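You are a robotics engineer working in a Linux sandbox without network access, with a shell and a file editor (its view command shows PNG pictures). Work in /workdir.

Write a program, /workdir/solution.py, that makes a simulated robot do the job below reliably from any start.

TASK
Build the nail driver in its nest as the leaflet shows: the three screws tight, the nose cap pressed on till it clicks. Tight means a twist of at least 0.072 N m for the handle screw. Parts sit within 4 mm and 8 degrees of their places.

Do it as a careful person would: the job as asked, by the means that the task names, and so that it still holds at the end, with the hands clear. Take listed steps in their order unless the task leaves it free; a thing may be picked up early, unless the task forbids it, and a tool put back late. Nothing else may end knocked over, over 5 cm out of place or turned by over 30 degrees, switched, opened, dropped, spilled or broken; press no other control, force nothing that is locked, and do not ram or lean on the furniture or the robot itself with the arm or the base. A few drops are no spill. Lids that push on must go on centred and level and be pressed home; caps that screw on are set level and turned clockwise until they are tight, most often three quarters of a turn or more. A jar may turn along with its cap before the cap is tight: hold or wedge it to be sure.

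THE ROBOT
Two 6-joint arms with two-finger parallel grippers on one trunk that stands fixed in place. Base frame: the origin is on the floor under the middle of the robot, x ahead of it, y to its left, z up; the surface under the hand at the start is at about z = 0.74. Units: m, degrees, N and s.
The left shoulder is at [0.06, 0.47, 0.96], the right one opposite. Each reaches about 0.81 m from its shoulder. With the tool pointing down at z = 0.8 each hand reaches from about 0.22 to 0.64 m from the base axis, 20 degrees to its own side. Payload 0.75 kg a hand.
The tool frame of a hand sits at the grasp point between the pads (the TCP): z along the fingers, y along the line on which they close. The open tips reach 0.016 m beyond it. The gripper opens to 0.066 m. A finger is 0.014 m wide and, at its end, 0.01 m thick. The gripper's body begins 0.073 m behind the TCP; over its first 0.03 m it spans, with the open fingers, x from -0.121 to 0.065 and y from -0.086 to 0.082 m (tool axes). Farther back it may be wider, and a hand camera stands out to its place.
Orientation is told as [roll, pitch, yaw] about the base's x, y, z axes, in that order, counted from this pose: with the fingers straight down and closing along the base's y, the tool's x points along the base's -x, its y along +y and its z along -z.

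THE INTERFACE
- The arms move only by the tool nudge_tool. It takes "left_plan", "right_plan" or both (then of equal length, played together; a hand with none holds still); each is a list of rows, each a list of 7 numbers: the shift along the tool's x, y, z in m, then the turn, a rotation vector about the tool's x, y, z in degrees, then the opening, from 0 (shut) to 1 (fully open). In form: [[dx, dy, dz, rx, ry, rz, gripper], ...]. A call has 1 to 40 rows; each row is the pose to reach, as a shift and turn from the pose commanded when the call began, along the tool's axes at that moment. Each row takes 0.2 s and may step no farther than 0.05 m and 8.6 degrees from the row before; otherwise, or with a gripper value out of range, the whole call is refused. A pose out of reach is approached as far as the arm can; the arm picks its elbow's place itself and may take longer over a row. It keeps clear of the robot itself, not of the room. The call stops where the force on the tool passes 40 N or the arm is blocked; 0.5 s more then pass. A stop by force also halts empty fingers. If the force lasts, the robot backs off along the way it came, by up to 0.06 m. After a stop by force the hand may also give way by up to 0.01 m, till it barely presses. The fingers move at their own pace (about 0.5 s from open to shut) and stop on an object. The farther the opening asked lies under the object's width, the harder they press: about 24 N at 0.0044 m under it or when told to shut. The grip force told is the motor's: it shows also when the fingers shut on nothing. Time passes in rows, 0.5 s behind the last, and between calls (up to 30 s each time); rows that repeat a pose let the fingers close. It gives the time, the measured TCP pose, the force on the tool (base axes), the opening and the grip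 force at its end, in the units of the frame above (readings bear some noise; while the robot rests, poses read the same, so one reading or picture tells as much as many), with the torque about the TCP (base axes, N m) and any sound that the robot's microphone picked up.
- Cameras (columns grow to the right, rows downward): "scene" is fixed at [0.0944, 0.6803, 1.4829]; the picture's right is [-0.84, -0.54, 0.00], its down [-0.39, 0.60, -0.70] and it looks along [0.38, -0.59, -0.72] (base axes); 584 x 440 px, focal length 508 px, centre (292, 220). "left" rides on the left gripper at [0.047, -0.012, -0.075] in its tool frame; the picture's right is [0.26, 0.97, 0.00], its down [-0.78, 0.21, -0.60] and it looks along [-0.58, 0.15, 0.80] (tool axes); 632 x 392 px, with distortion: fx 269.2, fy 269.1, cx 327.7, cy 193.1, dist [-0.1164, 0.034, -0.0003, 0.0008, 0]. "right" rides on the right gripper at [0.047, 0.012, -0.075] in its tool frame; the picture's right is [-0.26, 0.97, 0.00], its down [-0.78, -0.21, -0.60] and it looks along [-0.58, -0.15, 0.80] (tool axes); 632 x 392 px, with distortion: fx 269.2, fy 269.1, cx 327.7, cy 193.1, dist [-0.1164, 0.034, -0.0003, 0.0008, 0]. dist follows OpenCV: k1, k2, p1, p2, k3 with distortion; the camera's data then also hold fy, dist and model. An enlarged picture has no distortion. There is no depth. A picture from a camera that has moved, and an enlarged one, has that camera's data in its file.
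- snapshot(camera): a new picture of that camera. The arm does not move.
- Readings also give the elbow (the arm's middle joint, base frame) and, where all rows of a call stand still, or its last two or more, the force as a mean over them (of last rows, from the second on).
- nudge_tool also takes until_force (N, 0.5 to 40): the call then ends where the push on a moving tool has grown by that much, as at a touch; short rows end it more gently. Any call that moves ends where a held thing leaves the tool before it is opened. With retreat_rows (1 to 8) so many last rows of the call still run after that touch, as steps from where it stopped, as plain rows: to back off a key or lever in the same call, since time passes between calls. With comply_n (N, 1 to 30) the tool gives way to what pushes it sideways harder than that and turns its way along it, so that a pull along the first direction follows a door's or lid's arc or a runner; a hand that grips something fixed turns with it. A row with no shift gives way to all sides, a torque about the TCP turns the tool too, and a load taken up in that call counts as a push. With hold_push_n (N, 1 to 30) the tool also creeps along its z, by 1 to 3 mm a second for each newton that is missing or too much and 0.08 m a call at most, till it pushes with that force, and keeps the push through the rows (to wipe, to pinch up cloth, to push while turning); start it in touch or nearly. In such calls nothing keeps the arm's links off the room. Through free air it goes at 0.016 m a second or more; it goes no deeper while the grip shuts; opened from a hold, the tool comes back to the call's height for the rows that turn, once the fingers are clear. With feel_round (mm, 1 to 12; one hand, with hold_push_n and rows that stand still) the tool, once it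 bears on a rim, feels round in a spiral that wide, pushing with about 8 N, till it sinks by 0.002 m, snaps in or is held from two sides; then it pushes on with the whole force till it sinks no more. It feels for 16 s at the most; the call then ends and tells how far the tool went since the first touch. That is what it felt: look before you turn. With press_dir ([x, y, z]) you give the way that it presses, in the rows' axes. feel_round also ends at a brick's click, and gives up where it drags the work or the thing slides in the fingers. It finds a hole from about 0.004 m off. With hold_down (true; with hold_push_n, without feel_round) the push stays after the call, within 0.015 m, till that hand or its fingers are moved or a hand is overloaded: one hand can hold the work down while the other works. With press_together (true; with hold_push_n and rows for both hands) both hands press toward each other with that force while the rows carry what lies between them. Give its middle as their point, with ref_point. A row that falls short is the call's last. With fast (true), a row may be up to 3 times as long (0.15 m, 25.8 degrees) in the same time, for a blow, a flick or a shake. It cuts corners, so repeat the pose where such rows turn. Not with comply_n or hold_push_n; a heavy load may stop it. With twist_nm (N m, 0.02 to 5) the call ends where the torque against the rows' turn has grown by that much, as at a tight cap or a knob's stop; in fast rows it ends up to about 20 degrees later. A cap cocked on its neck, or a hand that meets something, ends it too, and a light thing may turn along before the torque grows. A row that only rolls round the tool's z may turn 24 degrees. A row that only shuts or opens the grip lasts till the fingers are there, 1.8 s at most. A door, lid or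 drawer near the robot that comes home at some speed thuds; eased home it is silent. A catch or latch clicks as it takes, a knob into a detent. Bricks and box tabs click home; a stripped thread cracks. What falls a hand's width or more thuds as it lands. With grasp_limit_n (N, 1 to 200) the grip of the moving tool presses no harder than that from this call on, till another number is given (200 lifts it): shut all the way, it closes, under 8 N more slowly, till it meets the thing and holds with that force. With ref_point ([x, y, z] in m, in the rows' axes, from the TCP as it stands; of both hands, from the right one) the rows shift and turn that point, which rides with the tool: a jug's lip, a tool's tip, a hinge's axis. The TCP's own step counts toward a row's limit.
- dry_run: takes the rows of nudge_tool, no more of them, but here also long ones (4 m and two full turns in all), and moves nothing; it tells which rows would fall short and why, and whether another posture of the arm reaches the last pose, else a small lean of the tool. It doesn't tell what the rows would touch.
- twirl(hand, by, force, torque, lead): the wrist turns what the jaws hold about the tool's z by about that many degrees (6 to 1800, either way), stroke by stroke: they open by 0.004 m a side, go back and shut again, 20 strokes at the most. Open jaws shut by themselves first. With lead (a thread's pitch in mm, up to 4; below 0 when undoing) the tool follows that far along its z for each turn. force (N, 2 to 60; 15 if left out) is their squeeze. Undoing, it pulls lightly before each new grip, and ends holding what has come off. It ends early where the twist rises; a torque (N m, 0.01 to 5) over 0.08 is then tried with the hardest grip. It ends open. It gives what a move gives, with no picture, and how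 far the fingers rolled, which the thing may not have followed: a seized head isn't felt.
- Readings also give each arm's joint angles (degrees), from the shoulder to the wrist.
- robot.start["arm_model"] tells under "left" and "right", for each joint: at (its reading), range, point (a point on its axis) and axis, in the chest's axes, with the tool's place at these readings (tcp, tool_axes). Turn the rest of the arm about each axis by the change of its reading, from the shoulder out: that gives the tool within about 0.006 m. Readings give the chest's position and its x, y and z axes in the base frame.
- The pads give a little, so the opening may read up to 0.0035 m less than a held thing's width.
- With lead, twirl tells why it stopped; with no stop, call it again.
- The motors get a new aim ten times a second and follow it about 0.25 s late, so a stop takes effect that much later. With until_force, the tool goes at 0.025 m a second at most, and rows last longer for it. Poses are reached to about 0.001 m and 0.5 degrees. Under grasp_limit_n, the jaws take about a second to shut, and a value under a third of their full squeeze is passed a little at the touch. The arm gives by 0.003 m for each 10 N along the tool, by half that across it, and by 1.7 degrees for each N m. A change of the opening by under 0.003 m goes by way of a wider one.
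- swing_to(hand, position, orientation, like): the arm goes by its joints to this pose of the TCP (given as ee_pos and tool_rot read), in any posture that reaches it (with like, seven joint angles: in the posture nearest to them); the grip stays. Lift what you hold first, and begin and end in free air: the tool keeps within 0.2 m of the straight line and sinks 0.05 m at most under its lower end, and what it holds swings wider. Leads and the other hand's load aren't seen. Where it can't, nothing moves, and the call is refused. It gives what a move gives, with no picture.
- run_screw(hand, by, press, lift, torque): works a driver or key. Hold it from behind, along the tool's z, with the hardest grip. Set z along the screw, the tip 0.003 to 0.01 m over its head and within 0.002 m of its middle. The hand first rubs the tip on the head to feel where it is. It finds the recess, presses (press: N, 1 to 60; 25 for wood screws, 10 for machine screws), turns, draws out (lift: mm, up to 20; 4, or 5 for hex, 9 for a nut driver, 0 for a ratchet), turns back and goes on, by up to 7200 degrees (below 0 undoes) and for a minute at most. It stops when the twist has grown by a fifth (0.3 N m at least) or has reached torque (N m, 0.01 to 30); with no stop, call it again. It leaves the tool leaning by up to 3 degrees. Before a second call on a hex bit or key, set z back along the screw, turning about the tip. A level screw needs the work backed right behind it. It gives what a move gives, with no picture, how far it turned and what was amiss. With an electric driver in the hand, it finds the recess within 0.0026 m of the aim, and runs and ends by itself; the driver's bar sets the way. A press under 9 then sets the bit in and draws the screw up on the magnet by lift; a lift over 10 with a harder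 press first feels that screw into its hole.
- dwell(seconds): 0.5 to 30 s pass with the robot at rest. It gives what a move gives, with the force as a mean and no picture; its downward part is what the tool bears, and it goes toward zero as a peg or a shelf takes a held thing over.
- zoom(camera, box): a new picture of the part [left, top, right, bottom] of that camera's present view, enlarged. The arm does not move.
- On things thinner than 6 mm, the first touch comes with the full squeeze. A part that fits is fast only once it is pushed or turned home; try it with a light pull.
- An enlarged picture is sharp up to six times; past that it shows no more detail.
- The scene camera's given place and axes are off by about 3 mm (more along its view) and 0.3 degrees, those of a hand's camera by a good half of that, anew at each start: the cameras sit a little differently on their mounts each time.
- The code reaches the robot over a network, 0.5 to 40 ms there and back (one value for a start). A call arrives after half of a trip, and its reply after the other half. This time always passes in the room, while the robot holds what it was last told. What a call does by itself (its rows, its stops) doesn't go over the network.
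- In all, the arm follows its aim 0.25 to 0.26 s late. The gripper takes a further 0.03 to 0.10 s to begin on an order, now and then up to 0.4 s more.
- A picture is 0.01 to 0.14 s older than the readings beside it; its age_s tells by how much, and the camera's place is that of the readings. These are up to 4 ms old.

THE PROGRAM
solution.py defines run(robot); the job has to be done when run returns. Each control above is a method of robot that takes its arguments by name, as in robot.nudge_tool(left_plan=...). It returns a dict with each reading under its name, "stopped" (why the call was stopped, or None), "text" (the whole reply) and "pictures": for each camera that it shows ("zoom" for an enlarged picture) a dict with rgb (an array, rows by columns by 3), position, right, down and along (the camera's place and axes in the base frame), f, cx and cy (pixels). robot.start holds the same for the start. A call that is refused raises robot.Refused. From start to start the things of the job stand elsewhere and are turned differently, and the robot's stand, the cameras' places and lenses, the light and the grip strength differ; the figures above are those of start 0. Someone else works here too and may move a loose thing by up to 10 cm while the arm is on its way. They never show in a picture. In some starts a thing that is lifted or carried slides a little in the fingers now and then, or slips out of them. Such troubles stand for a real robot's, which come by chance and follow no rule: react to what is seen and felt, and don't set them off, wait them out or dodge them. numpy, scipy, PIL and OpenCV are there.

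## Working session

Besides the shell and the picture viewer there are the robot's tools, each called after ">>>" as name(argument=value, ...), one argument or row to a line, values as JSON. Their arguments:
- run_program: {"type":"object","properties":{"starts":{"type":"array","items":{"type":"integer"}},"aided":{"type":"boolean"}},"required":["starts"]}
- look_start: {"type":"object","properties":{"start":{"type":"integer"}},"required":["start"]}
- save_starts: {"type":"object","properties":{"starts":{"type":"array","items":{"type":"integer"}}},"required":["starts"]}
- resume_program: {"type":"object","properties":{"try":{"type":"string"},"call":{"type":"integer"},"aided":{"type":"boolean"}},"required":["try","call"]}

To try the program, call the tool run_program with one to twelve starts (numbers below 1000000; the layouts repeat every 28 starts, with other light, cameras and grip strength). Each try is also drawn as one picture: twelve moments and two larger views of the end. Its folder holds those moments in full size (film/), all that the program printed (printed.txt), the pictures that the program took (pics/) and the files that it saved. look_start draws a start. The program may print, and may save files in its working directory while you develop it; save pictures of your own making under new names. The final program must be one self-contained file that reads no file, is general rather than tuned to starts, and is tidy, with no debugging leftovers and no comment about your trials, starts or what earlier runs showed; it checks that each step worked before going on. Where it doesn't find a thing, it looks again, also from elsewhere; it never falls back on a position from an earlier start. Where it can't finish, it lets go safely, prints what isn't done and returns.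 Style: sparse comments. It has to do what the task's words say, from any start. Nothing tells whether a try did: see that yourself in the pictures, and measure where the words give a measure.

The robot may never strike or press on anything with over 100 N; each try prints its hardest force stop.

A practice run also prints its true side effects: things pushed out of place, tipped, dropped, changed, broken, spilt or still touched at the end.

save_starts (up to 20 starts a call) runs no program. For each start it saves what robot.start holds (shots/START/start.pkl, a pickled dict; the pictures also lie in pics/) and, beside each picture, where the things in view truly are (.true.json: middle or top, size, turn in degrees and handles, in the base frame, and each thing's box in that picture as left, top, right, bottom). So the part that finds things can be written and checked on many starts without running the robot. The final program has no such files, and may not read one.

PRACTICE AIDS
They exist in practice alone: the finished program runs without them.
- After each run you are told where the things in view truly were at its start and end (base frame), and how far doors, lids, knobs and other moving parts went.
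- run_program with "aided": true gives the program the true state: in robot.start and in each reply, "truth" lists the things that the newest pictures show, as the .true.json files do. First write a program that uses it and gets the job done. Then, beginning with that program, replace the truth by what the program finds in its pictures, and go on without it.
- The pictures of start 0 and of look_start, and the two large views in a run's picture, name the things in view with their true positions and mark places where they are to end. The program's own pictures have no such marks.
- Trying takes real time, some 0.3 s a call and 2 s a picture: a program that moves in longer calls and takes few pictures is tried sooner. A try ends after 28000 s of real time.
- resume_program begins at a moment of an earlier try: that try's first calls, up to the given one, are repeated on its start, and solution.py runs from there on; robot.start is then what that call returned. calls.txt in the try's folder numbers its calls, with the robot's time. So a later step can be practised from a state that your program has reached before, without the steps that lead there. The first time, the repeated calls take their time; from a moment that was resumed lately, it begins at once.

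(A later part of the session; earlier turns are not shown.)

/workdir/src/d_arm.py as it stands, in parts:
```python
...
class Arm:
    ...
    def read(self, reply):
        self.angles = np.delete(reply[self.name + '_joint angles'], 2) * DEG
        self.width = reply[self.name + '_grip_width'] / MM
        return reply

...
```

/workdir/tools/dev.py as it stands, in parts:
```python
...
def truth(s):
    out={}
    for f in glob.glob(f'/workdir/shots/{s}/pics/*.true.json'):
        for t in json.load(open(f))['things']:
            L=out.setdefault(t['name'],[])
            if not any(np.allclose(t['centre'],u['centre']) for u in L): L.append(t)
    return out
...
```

```bash
cd /workdir; cat src/f_bench.py; cat /tmp/aid.py; cat tools/dev.py tools/build.sh tools/mont.py; cat tools/viz.py
```

```text
# ---------------------------------------------------------------- the bench

MAP_CORNER, MAP_SIZE = np.array([0.0, -0.9]), np.array([1100, 1800])


def raised(T, mm, way=Z):
    return frame(p=way * mm * MM) @ T


def relief(thing):
    """The thing's heights on a grid of 1 mm: the grid's window, and the heights in it."""
    if thing.relief[0] is not thing.pose:
        corners = (apply(thing.pose, thing.shape.corners)[:, :2] - MAP_CORNER) / MM
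        low = np.clip(np.int32(corners.min(axis=0)), 0, MAP_SIZE - 1)
        high = np.clip(np.int32(corners.max(axis=0)) + 2, 1, MAP_SIZE)
        window = slice(low[0], high[0]), slice(low[1], high[1])
        xy = np.moveaxis(np.mgrid[window], 0, -1) * MM + MAP_CORNER
        heights = np.max([s.top(thing.pose, xy) for s in thing.shape.solids], axis=0)
        for hollow in thing.shape.hollows:
            floor = hollow.top(thing.pose, xy)
            heights = np.where(floor > 0, floor, heights)
        thing.relief = thing.pose, (window, heights)
    return thing.relief[1]


class Terrain:
    """How high things stand over the table, as they are and widened for safety."""

    def __init__(self, things):
        self.exact = np.full(MAP_SIZE, TABLE, np.float32)
        self.exact[:140, 680:1120] = 1.4
        for window, heights in (relief(t) for t in things if t.pose is not None):
            self.exact[window] = np.maximum(self.exact[window], heights)
        self.near, self.wide = (cv2.dilate(self.exact, np.ones((n, n), np.uint8)) for n in (3, 21))

    @staticmethod
    def at(heights, P):
        cells = np.clip(np.int32((P[..., :2] - MAP_CORNER) / MM + 0.5), 0, MAP_SIZE - 1)
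        return heights[cells[..., 0], cells[..., 1]]

    def sunk(self, heights, T, points):
        """How many mm the points must rise to be clear."""
        P = apply(T, points)
        return (self.at(heights, P) - P[:, 2]).max() / MM

    def finger_lift(self, T, width, heights=None):
        points = FINGER_POINTS + np.sign(FINGER_POINTS[:, 1:2]) * Y * width / 2 * MM
        return self.sunk(self.near if heights is None else heights, T, points)

    def body_lift(self, arm, T):
        fore = frame(arm.links(arm.inverse(T))[1], T[:3, 3] - HAND * T[:3, 2])
        return max(self.sunk(self.wide, T, PALM_POINTS) + 3, self.sunk(self.wide, fore, FOREARM_POINTS) + 10)

    def flight_lift(self, arm, T, floor=TABLE + 0.04):
        """How far the hand, with what it holds, must rise to move about freely."""
        lifts = [self.body_lift(arm, T) + 8, self.finger_lift(T, arm.opening if arm.held is None else arm.width, self.wide) + 12,
                 (floor - apply(T, TIP * MM)[2]) / MM + 8]
        if arm.held:
            lifts += [self.sunk(self.wide, T @ arm.hold, arm.held.points) + 12,
                      (floor - apply(T @ arm.hold, arm.held.points)[:, 2].min()) / MM + 4]
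        return max(lifts)


class Bench:
    """Both arms and all that is known of the table."""

    def __init__(self, robot):
        self.robot = robot
        self.arms = self.left, self.right = Arm(robot, 'left'), Arm(robot, 'right')
        self.nest, self.board = Thing('nest', NEST), Thing('board', BOARD)
        self.parts = make_parts()
        self.things = [self.nest, self.board, *self.parts]
        self.sightings = []
        self.mounts = {arm: (arm.mount, spread([1.7, 1.7, 2.5], 0.17)) for arm in self.arms}
        self.active = None

    def part(self, name):
        return next(t for t in self.things if t.name == name)

    def terrain(self, *without):
        return Terrain([t for t in self.things if t not in without])

    def travel(self, arm, goal):
        """Goes up, over and down to a pose, no higher than the way asks."""
        if self.active not in (None, arm):
            self.park(self.active)
        self.active = arm
        terrain, start = self.terrain(), arm.pose
        ups = np.maximum([terrain.flight_lift(arm, T) for T in (start, goal)], 0)
        for _ in range(12):
            a, b = raised(start, ups[0]), raised(goal, ups[1])
            path = arm.sweep(b, a)
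            lifts = [terrain.flight_lift(arm, arm.forward(q)) for q in path]
            if max(lifts) < 2:
                break
            worst = arm.forward(path[np.argmax(lifts)])[2, 3] + max(lifts) * MM
            ups = np.maximum(ups, (worst - np.array([start[2, 3], goal[2, 3]])) / MM + 2)
        else:
            raise Failed('no free way for the %s arm' % arm.name)
        if ups[0] > 2:
            path = arm.straight(a, 0.025) + [arm.inverse(a)] + path
        if ups[1] > 2:
            path += path[-1:] * 2 + arm.straight(goal, 0.02, b)
        arm.follow(path)

    def park(self, arm):
        self.active = arm
        self.travel(arm, frame(DOWN, (0.3, -arm.side * 0.5, 1.1)))
        self.active = None

    def view(self, arm, points=None, margin=20, subject=None):
        """A picture from a hand, enlarged round the points (with a margin in mm) if any are given."""
        camera = arm.pose @ arm.mount
        box = np.array([110, 10, 550, 283])
        if points is not None:
            P = apply(inv(camera), points)
            depth = max(np.median(P[:, 2]), 0.06)
            uv = P[:, :2] / np.maximum(P[:, 2:], 0.02)
            r2 = np.minimum(np.sum(uv ** 2, axis=1, keepdims=True), 2)
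            uv = np.clip(269 * uv * (1 - 0.116 * r2 + 0.034 * r2 ** 2) + (328, 193), 0, (632, 392))
            share = ((np.ptp(uv, axis=0) + 2 * margin * MM * 269 / depth) / (632, 392)).max()
            half = np.array([316, 196]) * np.clip(max(share, 0.05 / depth), 0.17, 0.9)
            middle = np.clip((uv.min(axis=0) + uv.max(axis=0)) / 2, half, (632, 392) - half)
            box = np.r_[middle - half, middle + half]
        blockers = [(fingers(arm.width), arm.pose)]
        blockers += [(t.shape, t.pose) for t in self.things if t.pose is not None]
        if arm.held:
            blockers.append((arm.held.shape, arm.pose @ arm.hold))
        return View(arm.picture(box), camera, blockers)

    def find_fingers(self, arm):
        """Corrects the camera's place on the hand by where it sees the fingers."""
        mount, cov = self.mounts[arm]
        view, shape = View(arm.picture((170, 70, 490, 268)), mount), fingers(arm.width)
        start = view.search(shape, [np.eye(4)], 40)[0][1]
        T, cov, share = view.fit(shape, np.eye(4), carried(inv(mount), cov), 8, start)
        if share > 0.6:
            arm.mount = inv(T) @ mount
            self.mounts[arm] = arm.mount, carried(arm.mount, cov)
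        return share > 0.6

    def calibrate(self, arm, view, pose, cov):
        """Adds a sighting of the nest, and fits the joints' offsets and the nest's place to all of them."""
        def place(x):
            return flat(*x[12:14], TABLE + PLATE, x[14])

        def misses(x):
            out = [x[:12] / np.tile([1.5, 1, 1, 3, 2, 4], 2) / DEG]
            for arm, angles, seen, weight in self.sightings:
                offsets = x[:6] if arm is self.left else x[6:12]
                miss = weight @ untwist(inv(arm.forward(angles + offsets) @ arm.mount @ seen) @ place(x))
                out.append(miss / (1 + miss @ miss / 30) ** 0.25)
            return np.concatenate(out)

        seen = inv(view.pose) @ pose
        self.sightings.append((arm, arm.angles, seen, inv(np.linalg.cholesky(2 * cov + carried(seen, spread(0.6, 0.12))))))
        start = np.r_[self.left.offsets, self.right.offsets, self.nest.pose[:2, 3], heading(self.nest.pose)]
        x = least_squares(misses, start, x_scale=0.01, ftol=1e-4).x
        self.left.offsets, self.right.offsets, self.nest.pose = x[:6], x[6:12], place(x)

import pickle
np.set_printoptions(precision=2,suppress=True,linewidth=200)
def vantages(arm,P,dist,rng,n,zmin=.83,steep=-.55,ok=lambda T:True):
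    out=[]
    for _ in range(4000):
        R=rot(rng.normal(size=3)*[.35,.35,0])@rot(Z*rng.uniform(-np.pi,np.pi))@DOWN
        look=R@[-.45,0,.89]
        T=frame(R,P-look*rng.uniform(*dist)-R@[.047,0,-.075])
        if T[2,3]<zmin or R[2,2]>-.8 or look[2]>steep or not arm.reaches(T) or not ok(T): continue
        q=arm.inverse(T)
        if abs(q[3])>1.3 or q[4]<.6 or apply(T,PALM.corners)[:,2].min()<zmin+.02: continue
        out.append(T)
        if len(out)==n: break
    return sorted(out,key=lambda T:arm.inverse(T)[5])
def park(arm): arm.follow(arm.sweep(frame(DOWN,(0.3,-arm.side*.45,1.1))))
def boot(robot,n=6):
    B=Bench(robot);rng=np.random.default_rng(1)
    st=[t for t in robot.start['truth'] if t['name']=='screw stand'][0]['centre']
    B.nest=B.true_nest=flat(st[0]+.1,st[1]+.35,.746,-np.pi/2)
    for a in B.arms:
        a.settle();print('fingers',B.find_fingers(a),(a.mount[:3,3]/MM));park(a)
    for a in B.arms:
        C=apply(B.nest,[.09,-.04,0])
        for T in vantages(a,C,(.18,.28),rng,n,ok=lambda T:T[1,3]>C[1]-.15 and T[0,3]<.52):
            a.follow(a.sweep(T));v=B.view(a,apply(B.nest,NEST.corners),80);N=B.nest
            res=v.search(NEST,[N@shift(90,-40)@turn(Z,k)@shift(-90,40) for k in(-6,-3,0,3,6)],70)
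            cov=carried(inv(v.pose)@N,spread(15,5))
            P,c,g=v.fit(NEST,N,cov,12,res[0][1]);P,c,g=v.fit(NEST,N,cov,5,P)
            print(a.name,'%.2f'%g,(apply(P,[.09,-.04,0])-apply(N,[.09,-.04,0]))/MM)
            if g>.4: B.note(a,v,P,c);B.calibrate()
        park(a)
    print('nest',untwist(inv(B.true_nest)@B.nest)/np.r_[[MM]*3,[DEG]*3],B.left.offsets/DEG,B.right.offsets/DEG)
    return B
import sys,time,pickle,glob; sys.path.insert(0,'/workdir/tools'); sys.path.insert(0,'/workdir/src')
from viz import save,grid,ortho
from scipy.spatial import cKDTree
for f in sorted(glob.glob('/workdir/src/[a-y]_*.py')): exec(compile(open(f).read(),f,'exec'))
np.set_printoptions(precision=2,suppress=True,linewidth=200)
U6=np.r_[[MM]*3,[DEG]*3]
def draw(v,shape,pose,col=(0,255,0),im=None,gain=None,gap=3):
    if im is None:
        gain=gain or min(2.5,130/np.median(v.rgb[...,0]))
        im=np.clip(v.rgb*float(gain),0,255).astype(np.uint8)
    _,uv,n,_=v.edges(shape,inv(v.pose)@pose,gap)
    for p in uv: im[int(round(p[1])),int(round(p[0]))]=col
    return im
def campose(p): return frame(Rotation.from_matrix(np.array([p['right'],p['down'],p['along']]).T).as_matrix(),p['position'])
def bundle(make,par,items,rounds=6,sig=2.0,wide=(4,2),fixed=()):
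    """items: [view,pose,prior pose,cov,*args]; refines dict par of make(par,*args)"""
    keys=[k for k in par if k not in fixed];par=dict(par);p0=np.array([par[k] for k in keys],float)
    for w in np.geomspace(*wide,rounds):
        A=np.eye(len(keys))/sig**2;b=(p0-[par[k] for k in keys])/sig**2;gs=[];cache={}
        for it in items:
            v,T,prior,cov=it[:4];a=tuple(it[4:])
            if a not in cache: cache[a]=[make(par,*a)]+[make({**par,k:par[k]+.05},*a) for k in keys]
            S=cache[a][0]
            T,_,g=v.fit(S,prior,cov,w,T);it[1]=T;gs.append(g);C=inv(v.pose)@T
            P,uv,n,looks=v.edges(S,C)
            if len(P)<8: continue
            off=np.arange(-w-1,w+1.01,.25);s=v.strength(uv,n,looks,off)
            k=np.argmax(np.sqrt(np.maximum(s,0))*np.exp(-(off/w/1.5)**2)*(s>=np.roll(s,1,1))*(s>np.roll(s,-1,1)),1);miss=off[k]
            wt=np.clip((s[np.arange(len(k)),k]-.02)/.08,0,1)/(1+(miss/(.5*w))**2)**2/2
            seen=apply(C,P);sl=np.c_[n,-np.sum(n*seen[:,:2],1)/seen[:,2]]*v.f/seen[:,2:]@C[:3,:3];J=np.c_[sl,np.cross(P,sl)]
            def dist(S2):
                _,u2,n2,_=v.edges(S2,C,1.5);d,i=cKDTree(np.c_[u2,8*n2]).query(np.c_[uv,8*n]);return np.where(d<3,np.sum((u2[i]-uv)*n2[i],1),np.nan)
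            d0=dist(S);K=np.nan_to_num(np.array([(dist(S2)-d0)/.05 for S2 in cache[a][1:]]).T)
            K=np.clip(K,-2*v.f*MM/seen[:,2:],2*v.f*MM/seen[:,2:])
            W=inv(cov);Ip=W+J.T@(wt[:,None]*J);JK=J.T@(wt[:,None]*K);rp=J.T@(wt*miss)-W@untwist(inv(prior)@T)
            A+=K.T@(wt[:,None]*K)-JK.T@np.linalg.solve(Ip,JK);b+=K.T@(wt*miss)-JK.T@np.linalg.solve(Ip,rp)
        d=np.clip(np.linalg.solve(A,b),-1,1)
        for k,x in zip(keys,d): par[k]+=x
        print('good %.3f step %.2f'%(np.mean(gs),abs(d).max()))
    print(' '.join('%s=%.2f(%.2f)'%(k,par[k],s) for k,s in zip(keys,np.sqrt(np.diag(inv(A))))))
    return par
import json
def truth(s):
    out={}
    for f in glob.glob(f'/workdir/shots/{s}/pics/*.true.json'):
        for t in json.load(open(f))['things']:
            L=out.setdefault(t['name'],[])
            if not any(np.allclose(t['centre'],u['centre']) for u in L): L.append(t)
    return out
def mkview(l,w=66):
    v=View(dict(rgb=l[4],f=l[5],cx=l[6][0]+.5,cy=l[6][1]+.5),l[7],[(fingers(w),l[8])]);return v
def aspic(v): return dict(rgb=v.rgb,f=v.f,cx=v.centre[0]+.5,cy=v.centre[1]+.5,position=v.pose[:3,3],right=v.pose[:3,0],down=v.pose[:3,1],along=v.pose[:3,2])
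def sideview(v,c,ax,xr,yr,s,g=5,gain=1.6):
    ey=unit(np.cross(ax,c-v.pose[:3,3]));return ortho(aspic(v),c,ax,ey,xr,yr,s=s,grid=g,gain=gain)
#!/bin/sh
cd /workdir; cat src/[a-y]_*.py "$@" > solution.py; python3 -m py_compile solution.py
import sys
from PIL import Image, ImageDraw
def mont(files,out,cols=3,scale=1.0):
    ims=[Image.open(f).convert('RGB') for f in files]
    ims=[i.resize((int(i.width*scale),int(i.height*scale)),Image.LANCZOS) if scale!=1 else i for i in ims]
    W=max(i.width for i in ims);H=max(i.height for i in ims)
    rows=(len(ims)+cols-1)//cols
    o=Image.new('RGB',(W*min(cols,len(ims)),H*rows))
    for k,i in enumerate(ims):
        ImageDraw.Draw(i).text((3,3),files[k].split('/')[-1],fill=(255,255,0))
        o.paste(i,((k%cols)*W,(k//cols)*H))
    o.save(out)
if __name__=='__main__':
    mont(sys.argv[4:],sys.argv[1],int(sys.argv[2]),float(sys.argv[3]))
import numpy as np, cv2, pickle, json
def proj(pic,P):
    d=np.asarray(P,float)-pic['position']; z=d@pic['along']
    x=d@pic['right']/z; y=d@pic['down']/z
    if 'dist' in pic and pic['dist'] is not None:
        k1,k2,p1,p2,k3=pic['dist']; r=x*x+y*y; s=1+k1*r+k2*r*r+k3*r**3
        x,y=x*s+2*p1*x*y+p2*(r+2*x*x), y*s+p1*(r+2*y*y)+2*p2*x*y
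    return np.stack([pic['cx']+pic['f']*x,pic['cy']+pic.get('fy',pic['f'])*y],-1)
def ortho(pic,o,ex,ey,xr,yr,s=6,grid=10,gain=1.0,off=0.5):
    xs=np.arange(xr[0]*s,xr[1]*s)/s; ys=np.arange(yr[1]*s,yr[0]*s,-1)/s
    X,Y=np.meshgrid(xs,ys)
    P=np.array(o)+(X[...,None]*np.array(ex)+Y[...,None]*np.array(ey))/1000
    uv=(proj(pic,P)-off).astype(np.float32)
    im=cv2.remap(np.ascontiguousarray(pic['rgb']),uv[...,0],uv[...,1],cv2.INTER_CUBIC)
    im=np.clip(im.astype(float)*gain,0,255).astype(np.uint8)
    if grid:
        ov=im.copy()
        for x in range(int(np.ceil(xr[0]/grid))*grid,int(xr[1]),grid):
            u=int((x-xr[0])*s); cv2.line(ov,(u,0),(u,im.shape[0]),(0,255,255),1); cv2.putText(im,str(x),(u+2,12),0,0.4,(255,255,0),1);cv2.putText(ov,str(x),(u+2,12),0,0.4,(255,255,0),1)
        for y in range(int(np.ceil(yr[0]/grid))*grid,int(yr[1]),grid):
            v=int((yr[1]-y)*s); cv2.line(ov,(0,v),(im.shape[1],v),(0,255,255),1); cv2.putText(im,str(y),(2,v-2),0,0.4,(255,255,0),1);cv2.putText(ov,str(y),(2,v-2),0,0.4,(255,255,0),1)
        im=cv2.addWeighted(im,.7,ov,.3,0)
    return im
def flat(pic,o,yaw,xr,yr,**k):
    a=np.radians(yaw); return ortho(pic,o,[np.cos(a),np.sin(a),0],[-np.sin(a),np.cos(a),0],xr,yr,**k)
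def save(f,*ims,vert=False):
    if vert:
        W=max(i.shape[1] for i in ims); im=np.vstack([np.pad(i,((0,0),(0,W-i.shape[1]),(0,0))) for i in ims])
    else:
        H=max(i.shape[0] for i in ims); im=np.hstack([np.pad(i,((0,H-i.shape[0]),(0,0),(0,0))) for i in ims])
    cv2.imwrite(f,im[...,::-1])
def grid(f,ims,cols=3):
    H=max(i.shape[0] for i in ims);W=max(i.shape[1] for i in ims)
    ims=[np.pad(i,((0,H-i.shape[0]),(0,W-i.shape[1]),(0,0))) for i in ims]
    while len(ims)%cols and len(ims)>cols: ims.append(np.zeros_like(ims[0]))
    cv2.imwrite(f,np.vstack([np.hstack(ims[k:k+cols]) for k in range(0,len(ims),cols)])[...,::-1])
```

View /workdir/start0/pics/000_scene.png

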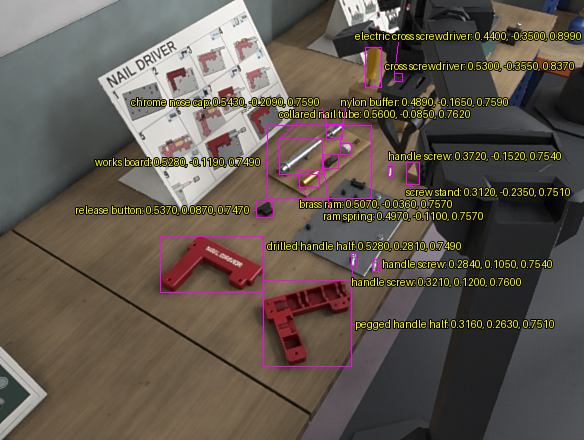

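```bash
cd /workdir; cat > /tmp/t.py <<'E'
exec(open('tools/dev.py').read())
for k,v in truth(0).items():
    for t in v: print({a:b for a,b in t.items() if a not in('box',)})
print()
for s in range(28):
    t=truth(s)
    def g(n): 
        return ' '.join('(%.0f,%.0f,%.0f|%s)'%(*(np.array(u['centre'])*1000),u.get('yaw','-')) for u in t.get(n,[]))
    print(s,'stand',g('screw stand'),'board',g('works board'),'blk',g('screwdriver block'),'el',g('electric cross screwdriver'),'P',g('pegged handle half'),'D',g('drilled handle half'),'B',g('release button'),'S',g('handle screw'))
E
python3 /tmp/t.py; ls runs/005_start20 runs/005_start20/pics | head -40
```

```text
{'name': 'pegged handle half', 'centre': [0.316, 0.263, 0.751], 'size': [0.15, 0.125, 0.022], 'yaw': -130.0, 'tilt': 0, 'foot_top_z': [0.74, 0.762]}
{'name': 'collared nail tube', 'centre': [0.56, -0.085, 0.762], 'size': [0.026, 0.026, 0.135], 'yaw': -8.0, 'tilt': 90, 'foot_top_z': [0.746, 0.778]}
{'name': 'brass ram', 'centre': [0.507, -0.036, 0.757], 'size': [0.018, 0.018, 0.053], 'yaw': -8.0, 'tilt': 90, 'foot_top_z': [0.747, 0.767]}
{'name': 'ram spring', 'centre': [0.497, -0.11, 0.757], 'size': [0.018, 0.018, 0.036], 'yaw': -8.0, 'tilt': 90, 'foot_top_z': [0.747, 0.766]}
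{'name': 'nylon buffer', 'centre': [0.489, -0.165, 0.759], 'size': [0.022, 0.022, 0.014], 'yaw': -8.0, 'tilt': 90, 'foot_top_z': [0.747, 0.771]}
{'name': 'release button', 'centre': [0.537, 0.087, 0.747], 'size': [0.024, 0.032, 0.014], 'yaw': 162.0, 'tilt': 0, 'foot_top_z': [0.74, 0.754]}
{'name': 'button spring', 'centre': [0.483, -0.209, 0.752], 'size': [0.009, 0.009, 0.016], 'yaw': -8.0, 'tilt': 90, 'foot_top_z': [0.747, 0.758]}
{'name': 'drilled handle half', 'centre': [0.528, 0.281, 0.749], 'size': [0.15, 0.125, 0.017], 'yaw': -180.0, 'tilt': 0, 'foot_top_z': [0.74, 0.757]}
{'name': 'handle screw', 'centre': [0.321, 0.12, 0.76], 'size': [0.009, 0.009, 0.029], 'yaw': -27.0, 'tilt': 0, 'foot_top_z': [0.746, 0.775]}
{'name': 'handle screw', 'centre': [0.284, 0.105, 0.754], 'size': [0.009, 0.009, 0.029], 'yaw': -112.0, 'tilt': 0, 'foot_top_z': [0.74, 0.769]}
{'name': 'handle screw', 'centre': [0.372, -0.152, 0.754], 'size': [0.009, 0.009, 0.029], 'yaw': -112.0, 'tilt': 0, 'foot_top_z': [0.74, 0.769]}
{'name': 'chrome nose cap', 'centre': [0.543, -0.209, 0.759], 'size': [0.022, 0.022, 0.034], 'yaw': -8.0, 'tilt': 90, 'foot_top_z': [0.747, 0.771]}
{'name': 'electric cross screwdriver', 'centre': [0.44, -0.35, 0.899], 'size': [0.042, 0.042, 0.134], 'yaw': -94.0, 'tilt': 0, 'foot_top_z': [0.832, 0.966]}
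{'name': 'screw stand', 'centre': [0.312, -0.235, 0.751], 'size': [0.15, 0.048, 0.022], 'yaw': -90.0, 'tilt': 0, 'foot_top_z': [0.74, 0.762]}
{'name': 'cross screwdriver', 'centre': [0.53, -0.355, 0.837], 'size': [0.031, 0.027, 0.183], 'yaw': -94.0, 'tilt': 1, 'foot_top_z': [0.746, 0.929]}
{'name': 'works board', 'centre': [0.528, -0.119, 0.749], 'size': [0.24, 0.112, 0.018], 'yaw': -98.0, 'tilt': 0, 'foot_top_z': [0.74, 0.758]}

0 stand (312,-235,751|-90.0) board (528,-119,749|-98.0) blk  el (440,-350,899|-94.0) P (316,263,751|-130.0) D (528,281,749|-180.0) B (537,87,747|162.0) S (321,120,760|-27.0) (284,105,754|-112.0) (372,-152,754|-112.0)
1 stand (362,-335,751|-90.0) board  blk  el (494,-422,899|-107.0) P (424,288,751|-173.0) D (647,244,749|-37.0) B (326,81,747|161.0) S (448,-169,760|127.0) (424,-63,760|92.0) (409,-260,754|-64.0)
2 stand  board  blk (442,-437,775|-100.0) el (397,-429,899|-100.0) P (342,150,751|-94.0) D (508,93,749|-105.0) B (547,256,747|104.0) S (334,-94,760|-95.0) (303,-220,754|96.0) (353,-34,760|18.0)
3 stand (345,-276,751|-92.0) board  blk  el (437,-372,899|-90.0) P (374,230,751|-128.0) D (588,219,749|-161.0) B (521,62,747|-110.0) S (631,-311,754|-4.0) (372,-297,754|69.0) (391,-170,754|-54.0)
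4 stand  board  blk  el (402,-373,899|-108.0) P (322,257,751|-107.0) D (548,144,749|-88.0) B (563,314,747|-20.0) S (363,-14,760|102.0) (369,-59,760|86.0) (565,-395,754|46.0)
5 stand (362,-285,751|-90.0) board  blk  el (472,-422,899|-75.0) P (391,213,751|91.0) D (566,231,749|126.0) B (571,86,747|-3.0) S (431,-227,754|-99.0) (468,-196,754|-20.0) (598,-272,754|-158.0)
6 stand (312,-285,751|-90.0) board  blk  el (423,-417,899|-82.0) P (364,198,751|-61.0) D (553,270,749|-2.0) B (521,160,747|-99.0) S (425,-258,754|172.0) (328,1,760|-168.0) (339,38,760|25.0)
7 stand (362,-335,751|-90.0) board  blk  el (508,-457,899|-65.0) P (401,240,751|-156.0) D (621,314,749|91.0) B (562,44,747|49.0) S (423,-55,760|-118.0) (311,-90,754|-157.0) (383,-156,760|18.0)
8 stand (312,-235,751|-90.0) board (519,-71,749|-99.0) blk  el (441,-340,899|-83.0) P (407,386,751|-132.0) D (353,180,749|-34.0) B (610,126,747|68.0) S (399,-187,754|170.0) (265,-40,754|0.0) (356,-13,760|-164.0)
9 stand  board  blk (480,-423,775|-104.0) el (436,-412,899|-104.0) P (343,156,751|-78.0) D (533,145,749|7.0) B (470,-49,747|22.0) S (368,-83,760|-137.0) (321,-26,760|-68.0) (341,-147,760|163.0)
10 stand (312,-285,751|-90.0) board  blk (475,-357,775|-92.0) el (429,-356,899|-92.0) P (343,246,751|91.0) D (519,258,749|151.0) B (400,-220,747|-89.0) S (395,-18,760|47.0) (380,-104,760|155.0) (373,-73,760|-55.0)
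11 stand (312,-385,751|-90.0) board  blk (490,-452,775|-88.0) el (443,-454,899|-88.0) P (368,58,751|8.0) D (727,127,749|7.0) B (542,-110,747|-146.0) S (415,-95,760|-40.0) (371,-271,754|-123.0)
12 stand (312,-235,751|-90.0) board  blk  el (393,-326,899|-99.0) P (383,215,751|6.0) D (593,247,749|-5.0) B (349,352,747|-27.0) S (314,-117,754|-119.0) (373,-160,754|79.0) (426,-205,754|27.0)
13 stand  board  blk (455,-419,775|-92.0) el (408,-417,899|-92.0) P (404,193,751|106.0) D (596,146,749|-94.0) B (645,276,747|-175.0) S (394,31,760|-12.0) (430,-263,754|75.0) (402,-163,754|162.0)
14 stand (312,-335,751|-90.0) board  blk  el (472,-447,899|-83.0) P (355,141,751|-96.0) D (541,108,749|-68.0) B (437,265,747|95.0) S (278,-227,754|130.0) (380,-254,754|-77.0) (385,-11,760|4.0)
15 stand (362,-185,751|-90.0) board  blk  el (520,-314,899|-58.0) P (423,319,751|-87.0) D (602,312,749|1.0) B (585,162,747|-23.0) S (362,-67,754|-51.0) (387,219,754|100.0) (727,-210,754|65.0)
16 stand (277,-166,751|-95.0) board  blk  el (427,-266,899|-91.0) P (326,268,751|-95.0) D (565,378,749|78.0) B (341,-69,747|-2.0) S (346,115,760|-14.0) (265,-85,754|61.0) (413,-137,754|-158.0)
17 stand  board  blk  el  P (399,355,751|-172.0) D (523,175,749|84.0) B (423,193,747|12.0) S (486,-234,754|-40.0) (465,41,760|100.0)
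18 stand (312,-285,751|-90.0) board  blk  el (437,-394,899|-73.0) P (361,170,751|-18.0) D (560,75,749|92.0) B (498,211,747|-160.0) S (279,-168,754|176.0) (366,-104,760|-149.0) (368,-228,754|-147.0)
19 stand (362,-385,751|-90.0) board  blk  el (484,-493,899|-75.0) P (384,79,751|-89.0) D (566,-6,749|5.0) B (622,-110,747|61.0) S (412,-308,754|118.0) (443,-368,754|-160.0) (366,-263,754|-178.0)
20 stand (312,-385,751|-90.0) board (544,-275,749|-90.0) blk  el (512,-487,899|-73.0) P (335,214,751|58.0) D (542,110,749|-94.0) B (578,-92,747|23.0) S (472,-87,754|136.0) (392,-99,760|-72.0) (350,9,754|-52.0)
21 stand (362,-185,751|-90.0) board  blk  el (458,-291,899|-94.0) P (531,186,751|-89.0) D (632,379,749|157.0) B (469,-173,747|-123.0) S (517,-23,743|88.0) (314,40,754|116.0) (336,-69,754|135.0)
22 stand (312,-235,751|-90.0) board  blk  el (399,-310,899|-113.0) P (374,229,751|-102.0) D (606,298,749|-158.0) B (314,-118,747|-104.0) S (263,-84,754|-80.0) (264,-173,754|42.0) (360,7,760|141.0)
23 stand (312,-285,751|-90.0) board  blk  el (430,-365,899|-100.0) P (353,233,751|-105.0) D (534,165,749|-104.0) B (472,307,747|95.0) S (417,-180,754|148.0) (325,-76,760|36.0) (300,-408,754|-115.0)
24 stand  board  blk  el (387,-406,899|-77.0) P (303,184,751|-134.0) D (599,269,749|120.0) B (428,50,747|-87.0) S (488,10,754|-74.0) (362,-56,760|-157.0) (257,-401,754|141.0)
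25 stand  board  blk  el (425,-384,899|-75.0) P (335,318,751|162.0) D (658,240,749|102.0) B (358,-169,747|145.0) S (334,16,760|-169.0) (505,-28,754|65.0) (587,-324,754|-26.0)
26 stand (362,-385,751|-90.0) board  blk  el (570,-454,899|-90.0) P (320,109,751|-113.0) D (551,110,749|124.0) B (554,-29,747|28.0) S (442,-20,760|152.0) (423,-310,754|-116.0) (464,-140,760|-95.0)
27 stand (362,-385,751|-90.0) board  blk  el (527,-469,899|-92.0) P (358,111,751|-147.0) D (576,2,749|178.0) B (430,-373,747|-139.0) S (649,-102,754|-127.0) (373,-286,754|-98.0) (298,-97,754|-17.0)
runs/005_start20:
calls.txt
film
film.png
log.pkl
pics
printed.txt
solution.py

runs/005_start20/pics:
000_left.json
000_left.png
000_right.json
000_right.png
000_scene.json
000_scene.png
006_scene.json
006_scene.png
007_zoom.json
007_zoom.png
008_zoom.json
008_zoom.png
009_zoom.json
009_zoom.png
010_zoom.json
010_zoom.png
011_zoom.json
011_zoom.png
012_zoom.json
012_zoom.png
013_zoom.json
013_zoom.png
014_zoom.json
014_zoom.png
```

```bash
cd /workdir; ls runs/005_start20/pics/*.png | head -30; python3 - <<'E'
import glob
print(glob.glob('/workdir/runs/00[34]*/pics/*.png')[:60])
E
cat runs/012_start0/calls.txt | head -12
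```

```text
runs/005_start20/pics/000_left.png
runs/005_start20/pics/000_right.png
runs/005_start20/pics/000_scene.png
runs/005_start20/pics/006_scene.png
runs/005_start20/pics/007_zoom.png
runs/005_start20/pics/008_zoom.png
runs/005_start20/pics/009_zoom.png
runs/005_start20/pics/010_zoom.png
runs/005_start20/pics/011_zoom.png
runs/005_start20/pics/012_zoom.png
runs/005_start20/pics/013_zoom.png
runs/005_start20/pics/014_zoom.png
['/workdir/runs/003_start1/pics/004_zoom.png', '/workdir/runs/003_start1/pics/008_zoom.png', '/workdir/runs/003_start1/pics/000_scene.png', '/workdir/runs/003_start1/pics/005_zoom.png', '/workdir/runs/003_start1/pics/000_left.png', '/workdir/runs/003_start1/pics/007_zoom.png', '/workdir/runs/003_start1/pics/009_zoom.png', '/workdir/runs/003_start1/pics/000_right.png', '/workdir/runs/003_start1/pics/001_zoom.png', '/workdir/runs/003_start1/pics/006_zoom.png', '/workdir/runs/003_start1/pics/003_zoom.png', '/workdir/runs/003_start1/pics/002_zoom.png', '/workdir/runs/004_start0/pics/000_scene.png', '/workdir/runs/004_start0/pics/000_left.png', '/workdir/runs/004_start0/pics/000_right.png', '/workdir/runs/004_start0/pics/014_zoom.png', '/workdir/runs/004_start0/pics/010_zoom.png', '/workdir/runs/004_start0/pics/017_zoom.png']
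1 0.8 s swing_to
2 0.8 s zoom
3 4.8 s nudge_tool
4 5.5 s swing_to
5 5.5 s zoom
6 9.2 s nudge_tool
7 16.6 s nudge_tool
8 16.6 s zoom
9 19.1 s nudge_tool
10 19.1 s zoom
11 21.6 s nudge_tool
12 21.7 s zoom
```

```bash
cd /workdir; python3 tools/mont.py /tmp/m.png 3 0.8 runs/005_start20/pics/0{07,08,09,10,11,12,13,14}_zoom.png runs/005_start20/pics/006_scene.png; ls runs/004_start0/pics/*.png runs/003_start1/pics/*.png | wc -l; python3 tools/mont.py /tmp/m2.png 4 0.5 runs/004_start0/pics/*zoom.png
```

```text
18
```

View /tmp/m.png

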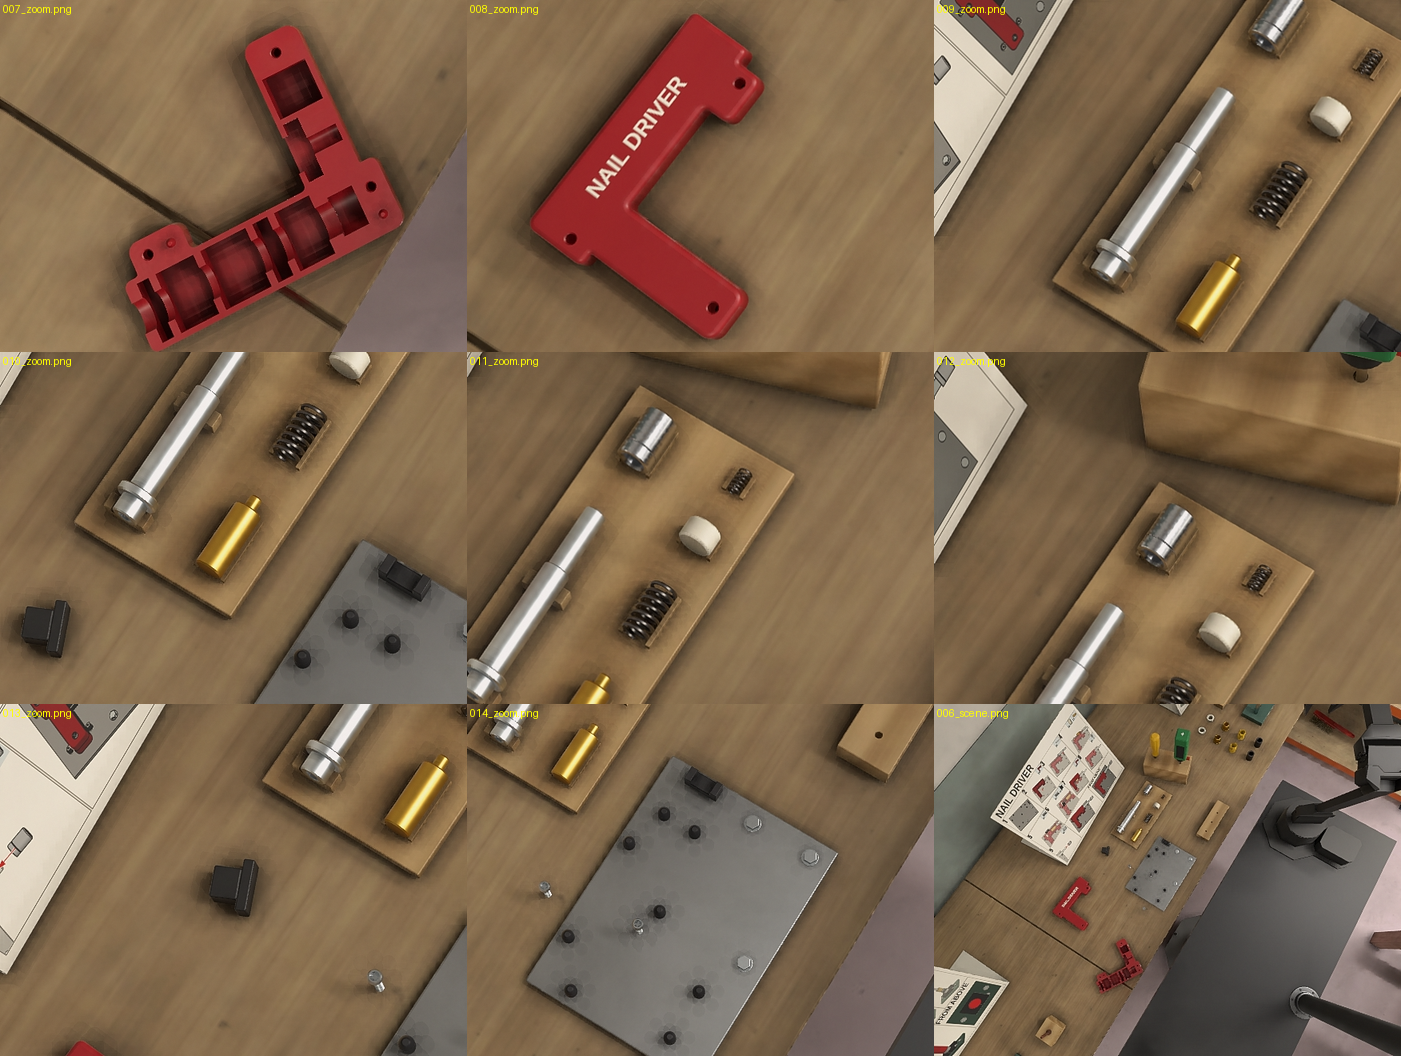

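View /tmp/m2.png

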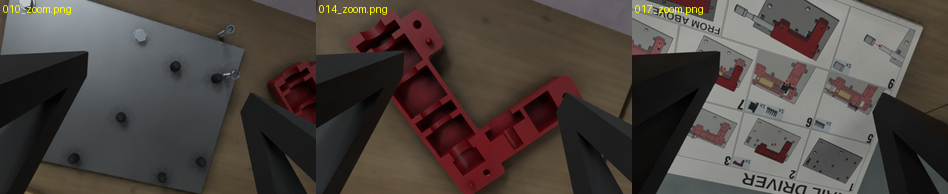

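```bash
cd /workdir; tail -30 runs/005_start20/solution.py; cat runs/005_start20/pics/006_scene.json | head -c 900; python3 - <<'E'
import pickle,numpy as np
for s in (0,1,2,3,15,20):
    d=pickle.load(open(f'/workdir/shots/{s}/start.pkl','rb'))
    p=d['pictures']['scene'];print(s,d['left_ee_pos'],d['right_ee_pos'],p['position'],p['along'],p['f'],p['rgb'].shape)
E
```

```text
    log={}
    def pose(h): return np.array(st['r'][h+'_ee_pos']), rpy(st['r'][h+'_tool_rot'])
    def go(h,p,R,g=1.0):
        p0,Ra=pose(h)
        d=Ra.T@(np.array(p)-p0); w=Rot.from_matrix(Ra.T@R).as_rotvec(degrees=True)
        n=max(1,int(np.ceil(max(np.linalg.norm(d)/0.03,np.linalg.norm(w)/7))))
        rows=[list(d*k/n)+list(w*k/n)+[g] for k in range(1,n+1)]
        r=robot.nudge_tool(**{h+'_plan':rows}); st['r']=r
        return r
    for h,s in(('left',1),('right',-1)):
        p,R=pose(h); go(h,[p[0],p[1],1.1],R)
    cam=robot.start['pictures']['scene']
    side=np.sign(cam['position'][1])
    go('left',[0.2,0.72,1.05],rpy([0,0,50])); go('right',[0.2,-0.72,1.05],rpy([0,0,-50]))
    r=robot.snapshot(camera='scene'); log['full']=r
    T={}
    for t in r['truth']: T.setdefault(t['name'],[]).append(t)
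    print([t['name'] for t in r['truth']])
    def zoom(name,p,size):
        d=np.array(p)-cam['position']; z=d@cam['along']
        u=cam['cx']+cam['f']*(d@cam['right'])/z; v=cam['cy']+cam['f']*(d@cam['down'])/z
        h=max(size*cam['f']/z/2,440/12); w=h*584/440
        box=[int(max(0,u-w)),int(max(0,v-h)),int(min(584,u+w)),int(min(440,v+h))]
        try: log[name]=robot.zoom(camera='scene',box=box)
        except robot.Refused as e: print(name,e)
    for n,s in(('pegged handle half',.17),('drilled handle half',.17),('collared nail tube',.13),('brass ram',.05),('nylon buffer',.05),('chrome nose cap',.05),('release button',.05),('screw stand',.15),('electric cross screwdriver',.25)):
        if n in T: zoom(n,T[n][0]['centre'],s)
    a=np.array(T['brass ram'][0]['centre'])
    zoom('nest',[a[0]-0.14,a[1]+0.04,0.746],0.28)
    pickle.dump(log,open('log.pkl','wb'))
{"position": [0.2214, 0.0727, 1.8079], "right": [-0.8502, -0.5265, 0.0], "down": [-0.5155, 0.8325, -0.2031], "along": [0.1069, -0.1726, -0.9792], "f": 393.8, "cx": 292.0, "cy": 220.0, "age_s": 0.124}0 [0.2713, 0.1031, 1.06] [0.3251, -0.1389, 1.0124] [0.0944 0.6803 1.4829] [ 0.3753 -0.5868 -0.7175] 508.3 (440, 584, 3)
1 [0.3463, 0.0749, 0.9776] [0.3652, -0.2053, 1.0532] [ 0.1849 -0.5593  1.5065] [ 0.3307  0.6125 -0.718 ] 528.5 (440, 584, 3)
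2 [0.3523, 0.0301, 1.0188] [0.3856, -0.3082, 1.0328] [ 0.3884 -0.7759  1.3797] [-0.0274  0.7833 -0.6211] 476.0 (440, 584, 3)
3 [0.3455, 0.0772, 1.0376] [0.3542, -0.2247, 1.0422] [ 0.1549 -0.8008  1.8273] [ 0.203   0.6026 -0.7718] 604.4 (440, 584, 3)
15 [0.3979, 0.336, 0.9921] [0.2814, -0.0701, 1.0776] [0.1904 0.1837 1.7889] [ 0.2273 -0.0884 -0.9698] 503.0 (440, 584, 3)
20 [0.3526, 0.0397, 0.9865] [0.4287, -0.3262, 0.9995] [0.2214 0.0727 1.8079] [ 0.1069 -0.1726 -0.9792] 393.8 (440, 584, 3)
```

```bash
cd /workdir; python3 - <<'E'
import pickle,numpy as np
np.set_printoptions(precision=2,suppress=True)
for s in range(28):
    d=pickle.load(open(f'/workdir/shots/{s}/start.pkl','rb'))
    p=d['pictures']['scene']
    C=np.array([[x,y,.74] for x in(.25,.75) for y in(-.52,.45)]);D=C-p['position'];z=D@p['along']
    uv=np.c_[p['cx']+p['f']*(D@p['right'])/z,p['cy']+p['f']*(D@p['down'])/z]
    print(s,p['position'],p['f'],uv.astype(int).tolist(),np.array(d['left_ee_pos']),np.array(d['right_ee_pos']))
E
```

```text
0 [0.09 0.68 1.48] 508.3 [[494, 114], [287, 442], [324, 61], [53, 289]] [0.27 0.1  1.06] [ 0.33 -0.14  1.01]
1 [ 0.18 -0.56  1.51] 528.5 [[326, 651], [104, 163], [624, 439], [298, 104]] [0.35 0.07 0.98] [ 0.37 -0.21  1.05]
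2 [ 0.39 -0.78  1.38] 476.0 [[189, 488], [258, 128], [591, 503], [434, 131]] [0.35 0.03 1.02] [ 0.39 -0.31  1.03]
3 [ 0.15 -0.8   1.83] 604.4 [[292, 492], [176, 127], [545, 401], [350, 89]] [0.35 0.08 1.04] [ 0.35 -0.22  1.04]
4 [-0.22 -0.86  2.21] 604.4 [[368, 404], [179, 167], [508, 302], [303, 107]] [0.27 0.09 1.06] [ 0.43 -0.26  1.  ]
5 [0.27 0.71 1.38] 527.6 [[399, 129], [357, 533], [211, 111], [-34, 446]] [0.35 0.07 1.  ] [ 0.36 -0.22  1.07]
6 [ 0.38 -0.51  1.59] 550.6 [[191, 583], [216, 65], [574, 564], [437, 59]] [0.28 0.09 1.07] [ 0.38 -0.17  1.  ]
7 [ 0.14 -0.78  1.95] 604.4 [[288, 500], [152, 155], [512, 398], [316, 107]] [0.29 0.03 1.07] [ 0.4  -0.3   0.99]
8 [-0.03 -0.87  1.54] 604.4 [[379, 536], [186, 191], [649, 413], [358, 155]] [0.42 0.27 0.99] [ 0.34 -0.12  0.98]
9 [-0.46  0.75  1.97] 604.4 [[434, 199], [172, 395], [318, 130], [64, 274]] [0.35 0.05 1.03] [ 0.41 -0.33  1.  ]
10 [0.03 0.9  1.67] 604.4 [[418, 142], [275, 447], [254, 106], [32, 351]] [0.27 0.1  1.06] [ 0.32 -0.16  1.03]
11 [ 0.15 -0.08  1.79] 429.5 [[459, 231], [68, 301], [412, 51], [52, 110]] [0.35 0.03 1.  ] [ 0.43 -0.39  1.03]
12 [ 0.3  -0.56  1.53] 555.5 [[239, 648], [175, 111], [636, 544], [389, 82]] [0.34 0.1  0.97] [ 0.32 -0.16  1.03]
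13 [ 0.46 -0.7   1.45] 530.4 [[119, 555], [228, 112], [550, 578], [429, 117]] [0.35 0.01 0.98] [ 0.41 -0.31  1.06]
14 [ 0.05 -0.91  1.62] 604.4 [[319, 501], [169, 165], [584, 393], [340, 129]] [0.29 0.05 1.06] [ 0.34 -0.28  1.07]
15 [0.19 0.18 1.79] 503.0 [[583, 199], [157, 367], [480, 12], [89, 149]] [0.4  0.34 0.99] [ 0.28 -0.07  1.08]
16 [-0.17 -0.39  1.39] 571.9 [[682, 628], [126, 221], [781, 344], [303, 133]] [0.31 0.17 1.05] [ 0.33 -0.12  1.03]
17 [0.01 0.93 1.73] 604.4 [[432, 130], [284, 419], [273, 90], [61, 322]] [0.28 0.09 1.05] [ 0.32 -0.72  1.05]
18 [0.23 0.63 1.45] 498.9 [[476, 140], [336, 548], [295, 97], [32, 388]] [0.34 0.1  1.03] [ 0.33 -0.25  1.06]
19 [ 0.25 -0.72  1.46] 604.4 [[218, 567], [80, 88], [592, 403], [300, 41]] [ 0.29 -0.02  0.95] [ 0.33 -0.31  1.05]
20 [0.22 0.07 1.81] 393.8 [[390, 120], [202, 426], [247, 40], [45, 318]] [0.35 0.04 0.99] [ 0.43 -0.33  1.  ]
21 [ 0.32 -0.53  1.54] 502.0 [[231, 661], [197, 141], [615, 577], [394, 121]] [0.32 0.16 1.02] [ 0.33 -0.13  1.01]
22 [0.23 0.81 1.42] 600.4 [[420, 116], [349, 499], [223, 94], [-24, 406]] [0.33 0.14 1.05] [ 0.31 -0.17  1.08]
23 [0.39 0.74 1.36] 518.7 [[334, 114], [408, 485], [144, 116], [-23, 497]] [0.34 0.09 1.02] [ 0.37 -0.2   0.99]
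24 [-0.19 -0.53  1.38] 590.9 [[596, 584], [116, 214], [738, 342], [295, 140]] [0.34 0.09 1.04] [ 0.34 -0.24  1.03]
25 [ 0.16 -0.62  1.47] 555.7 [[331, 639], [152, 143], [683, 465], [353, 100]] [0.34 0.1  1.01] [ 0.39 -0.23  1.  ]
26 [ 0.   -1.03  1.51] 604.4 [[281, 464], [120, 184], [531, 353], [286, 148]] [0.35 0.01 0.95] [ 0.39 -0.33  1.  ]
27 [ 0.16 -0.67  1.48] 543.0 [[311, 553], [141, 117], [627, 399], [333, 74]] [ 0.29 -0.02  0.95] [ 0.34 -0.31  1.05]
```

```bash
cd /workdir; python3 tools/mont.py /tmp/m.png 2 1.0 start0/pics/000_left.png start0/pics/000_right.png shots/15/pics/000_right.png shots/20/pics/000_right.png
```

```text
(no output)
```

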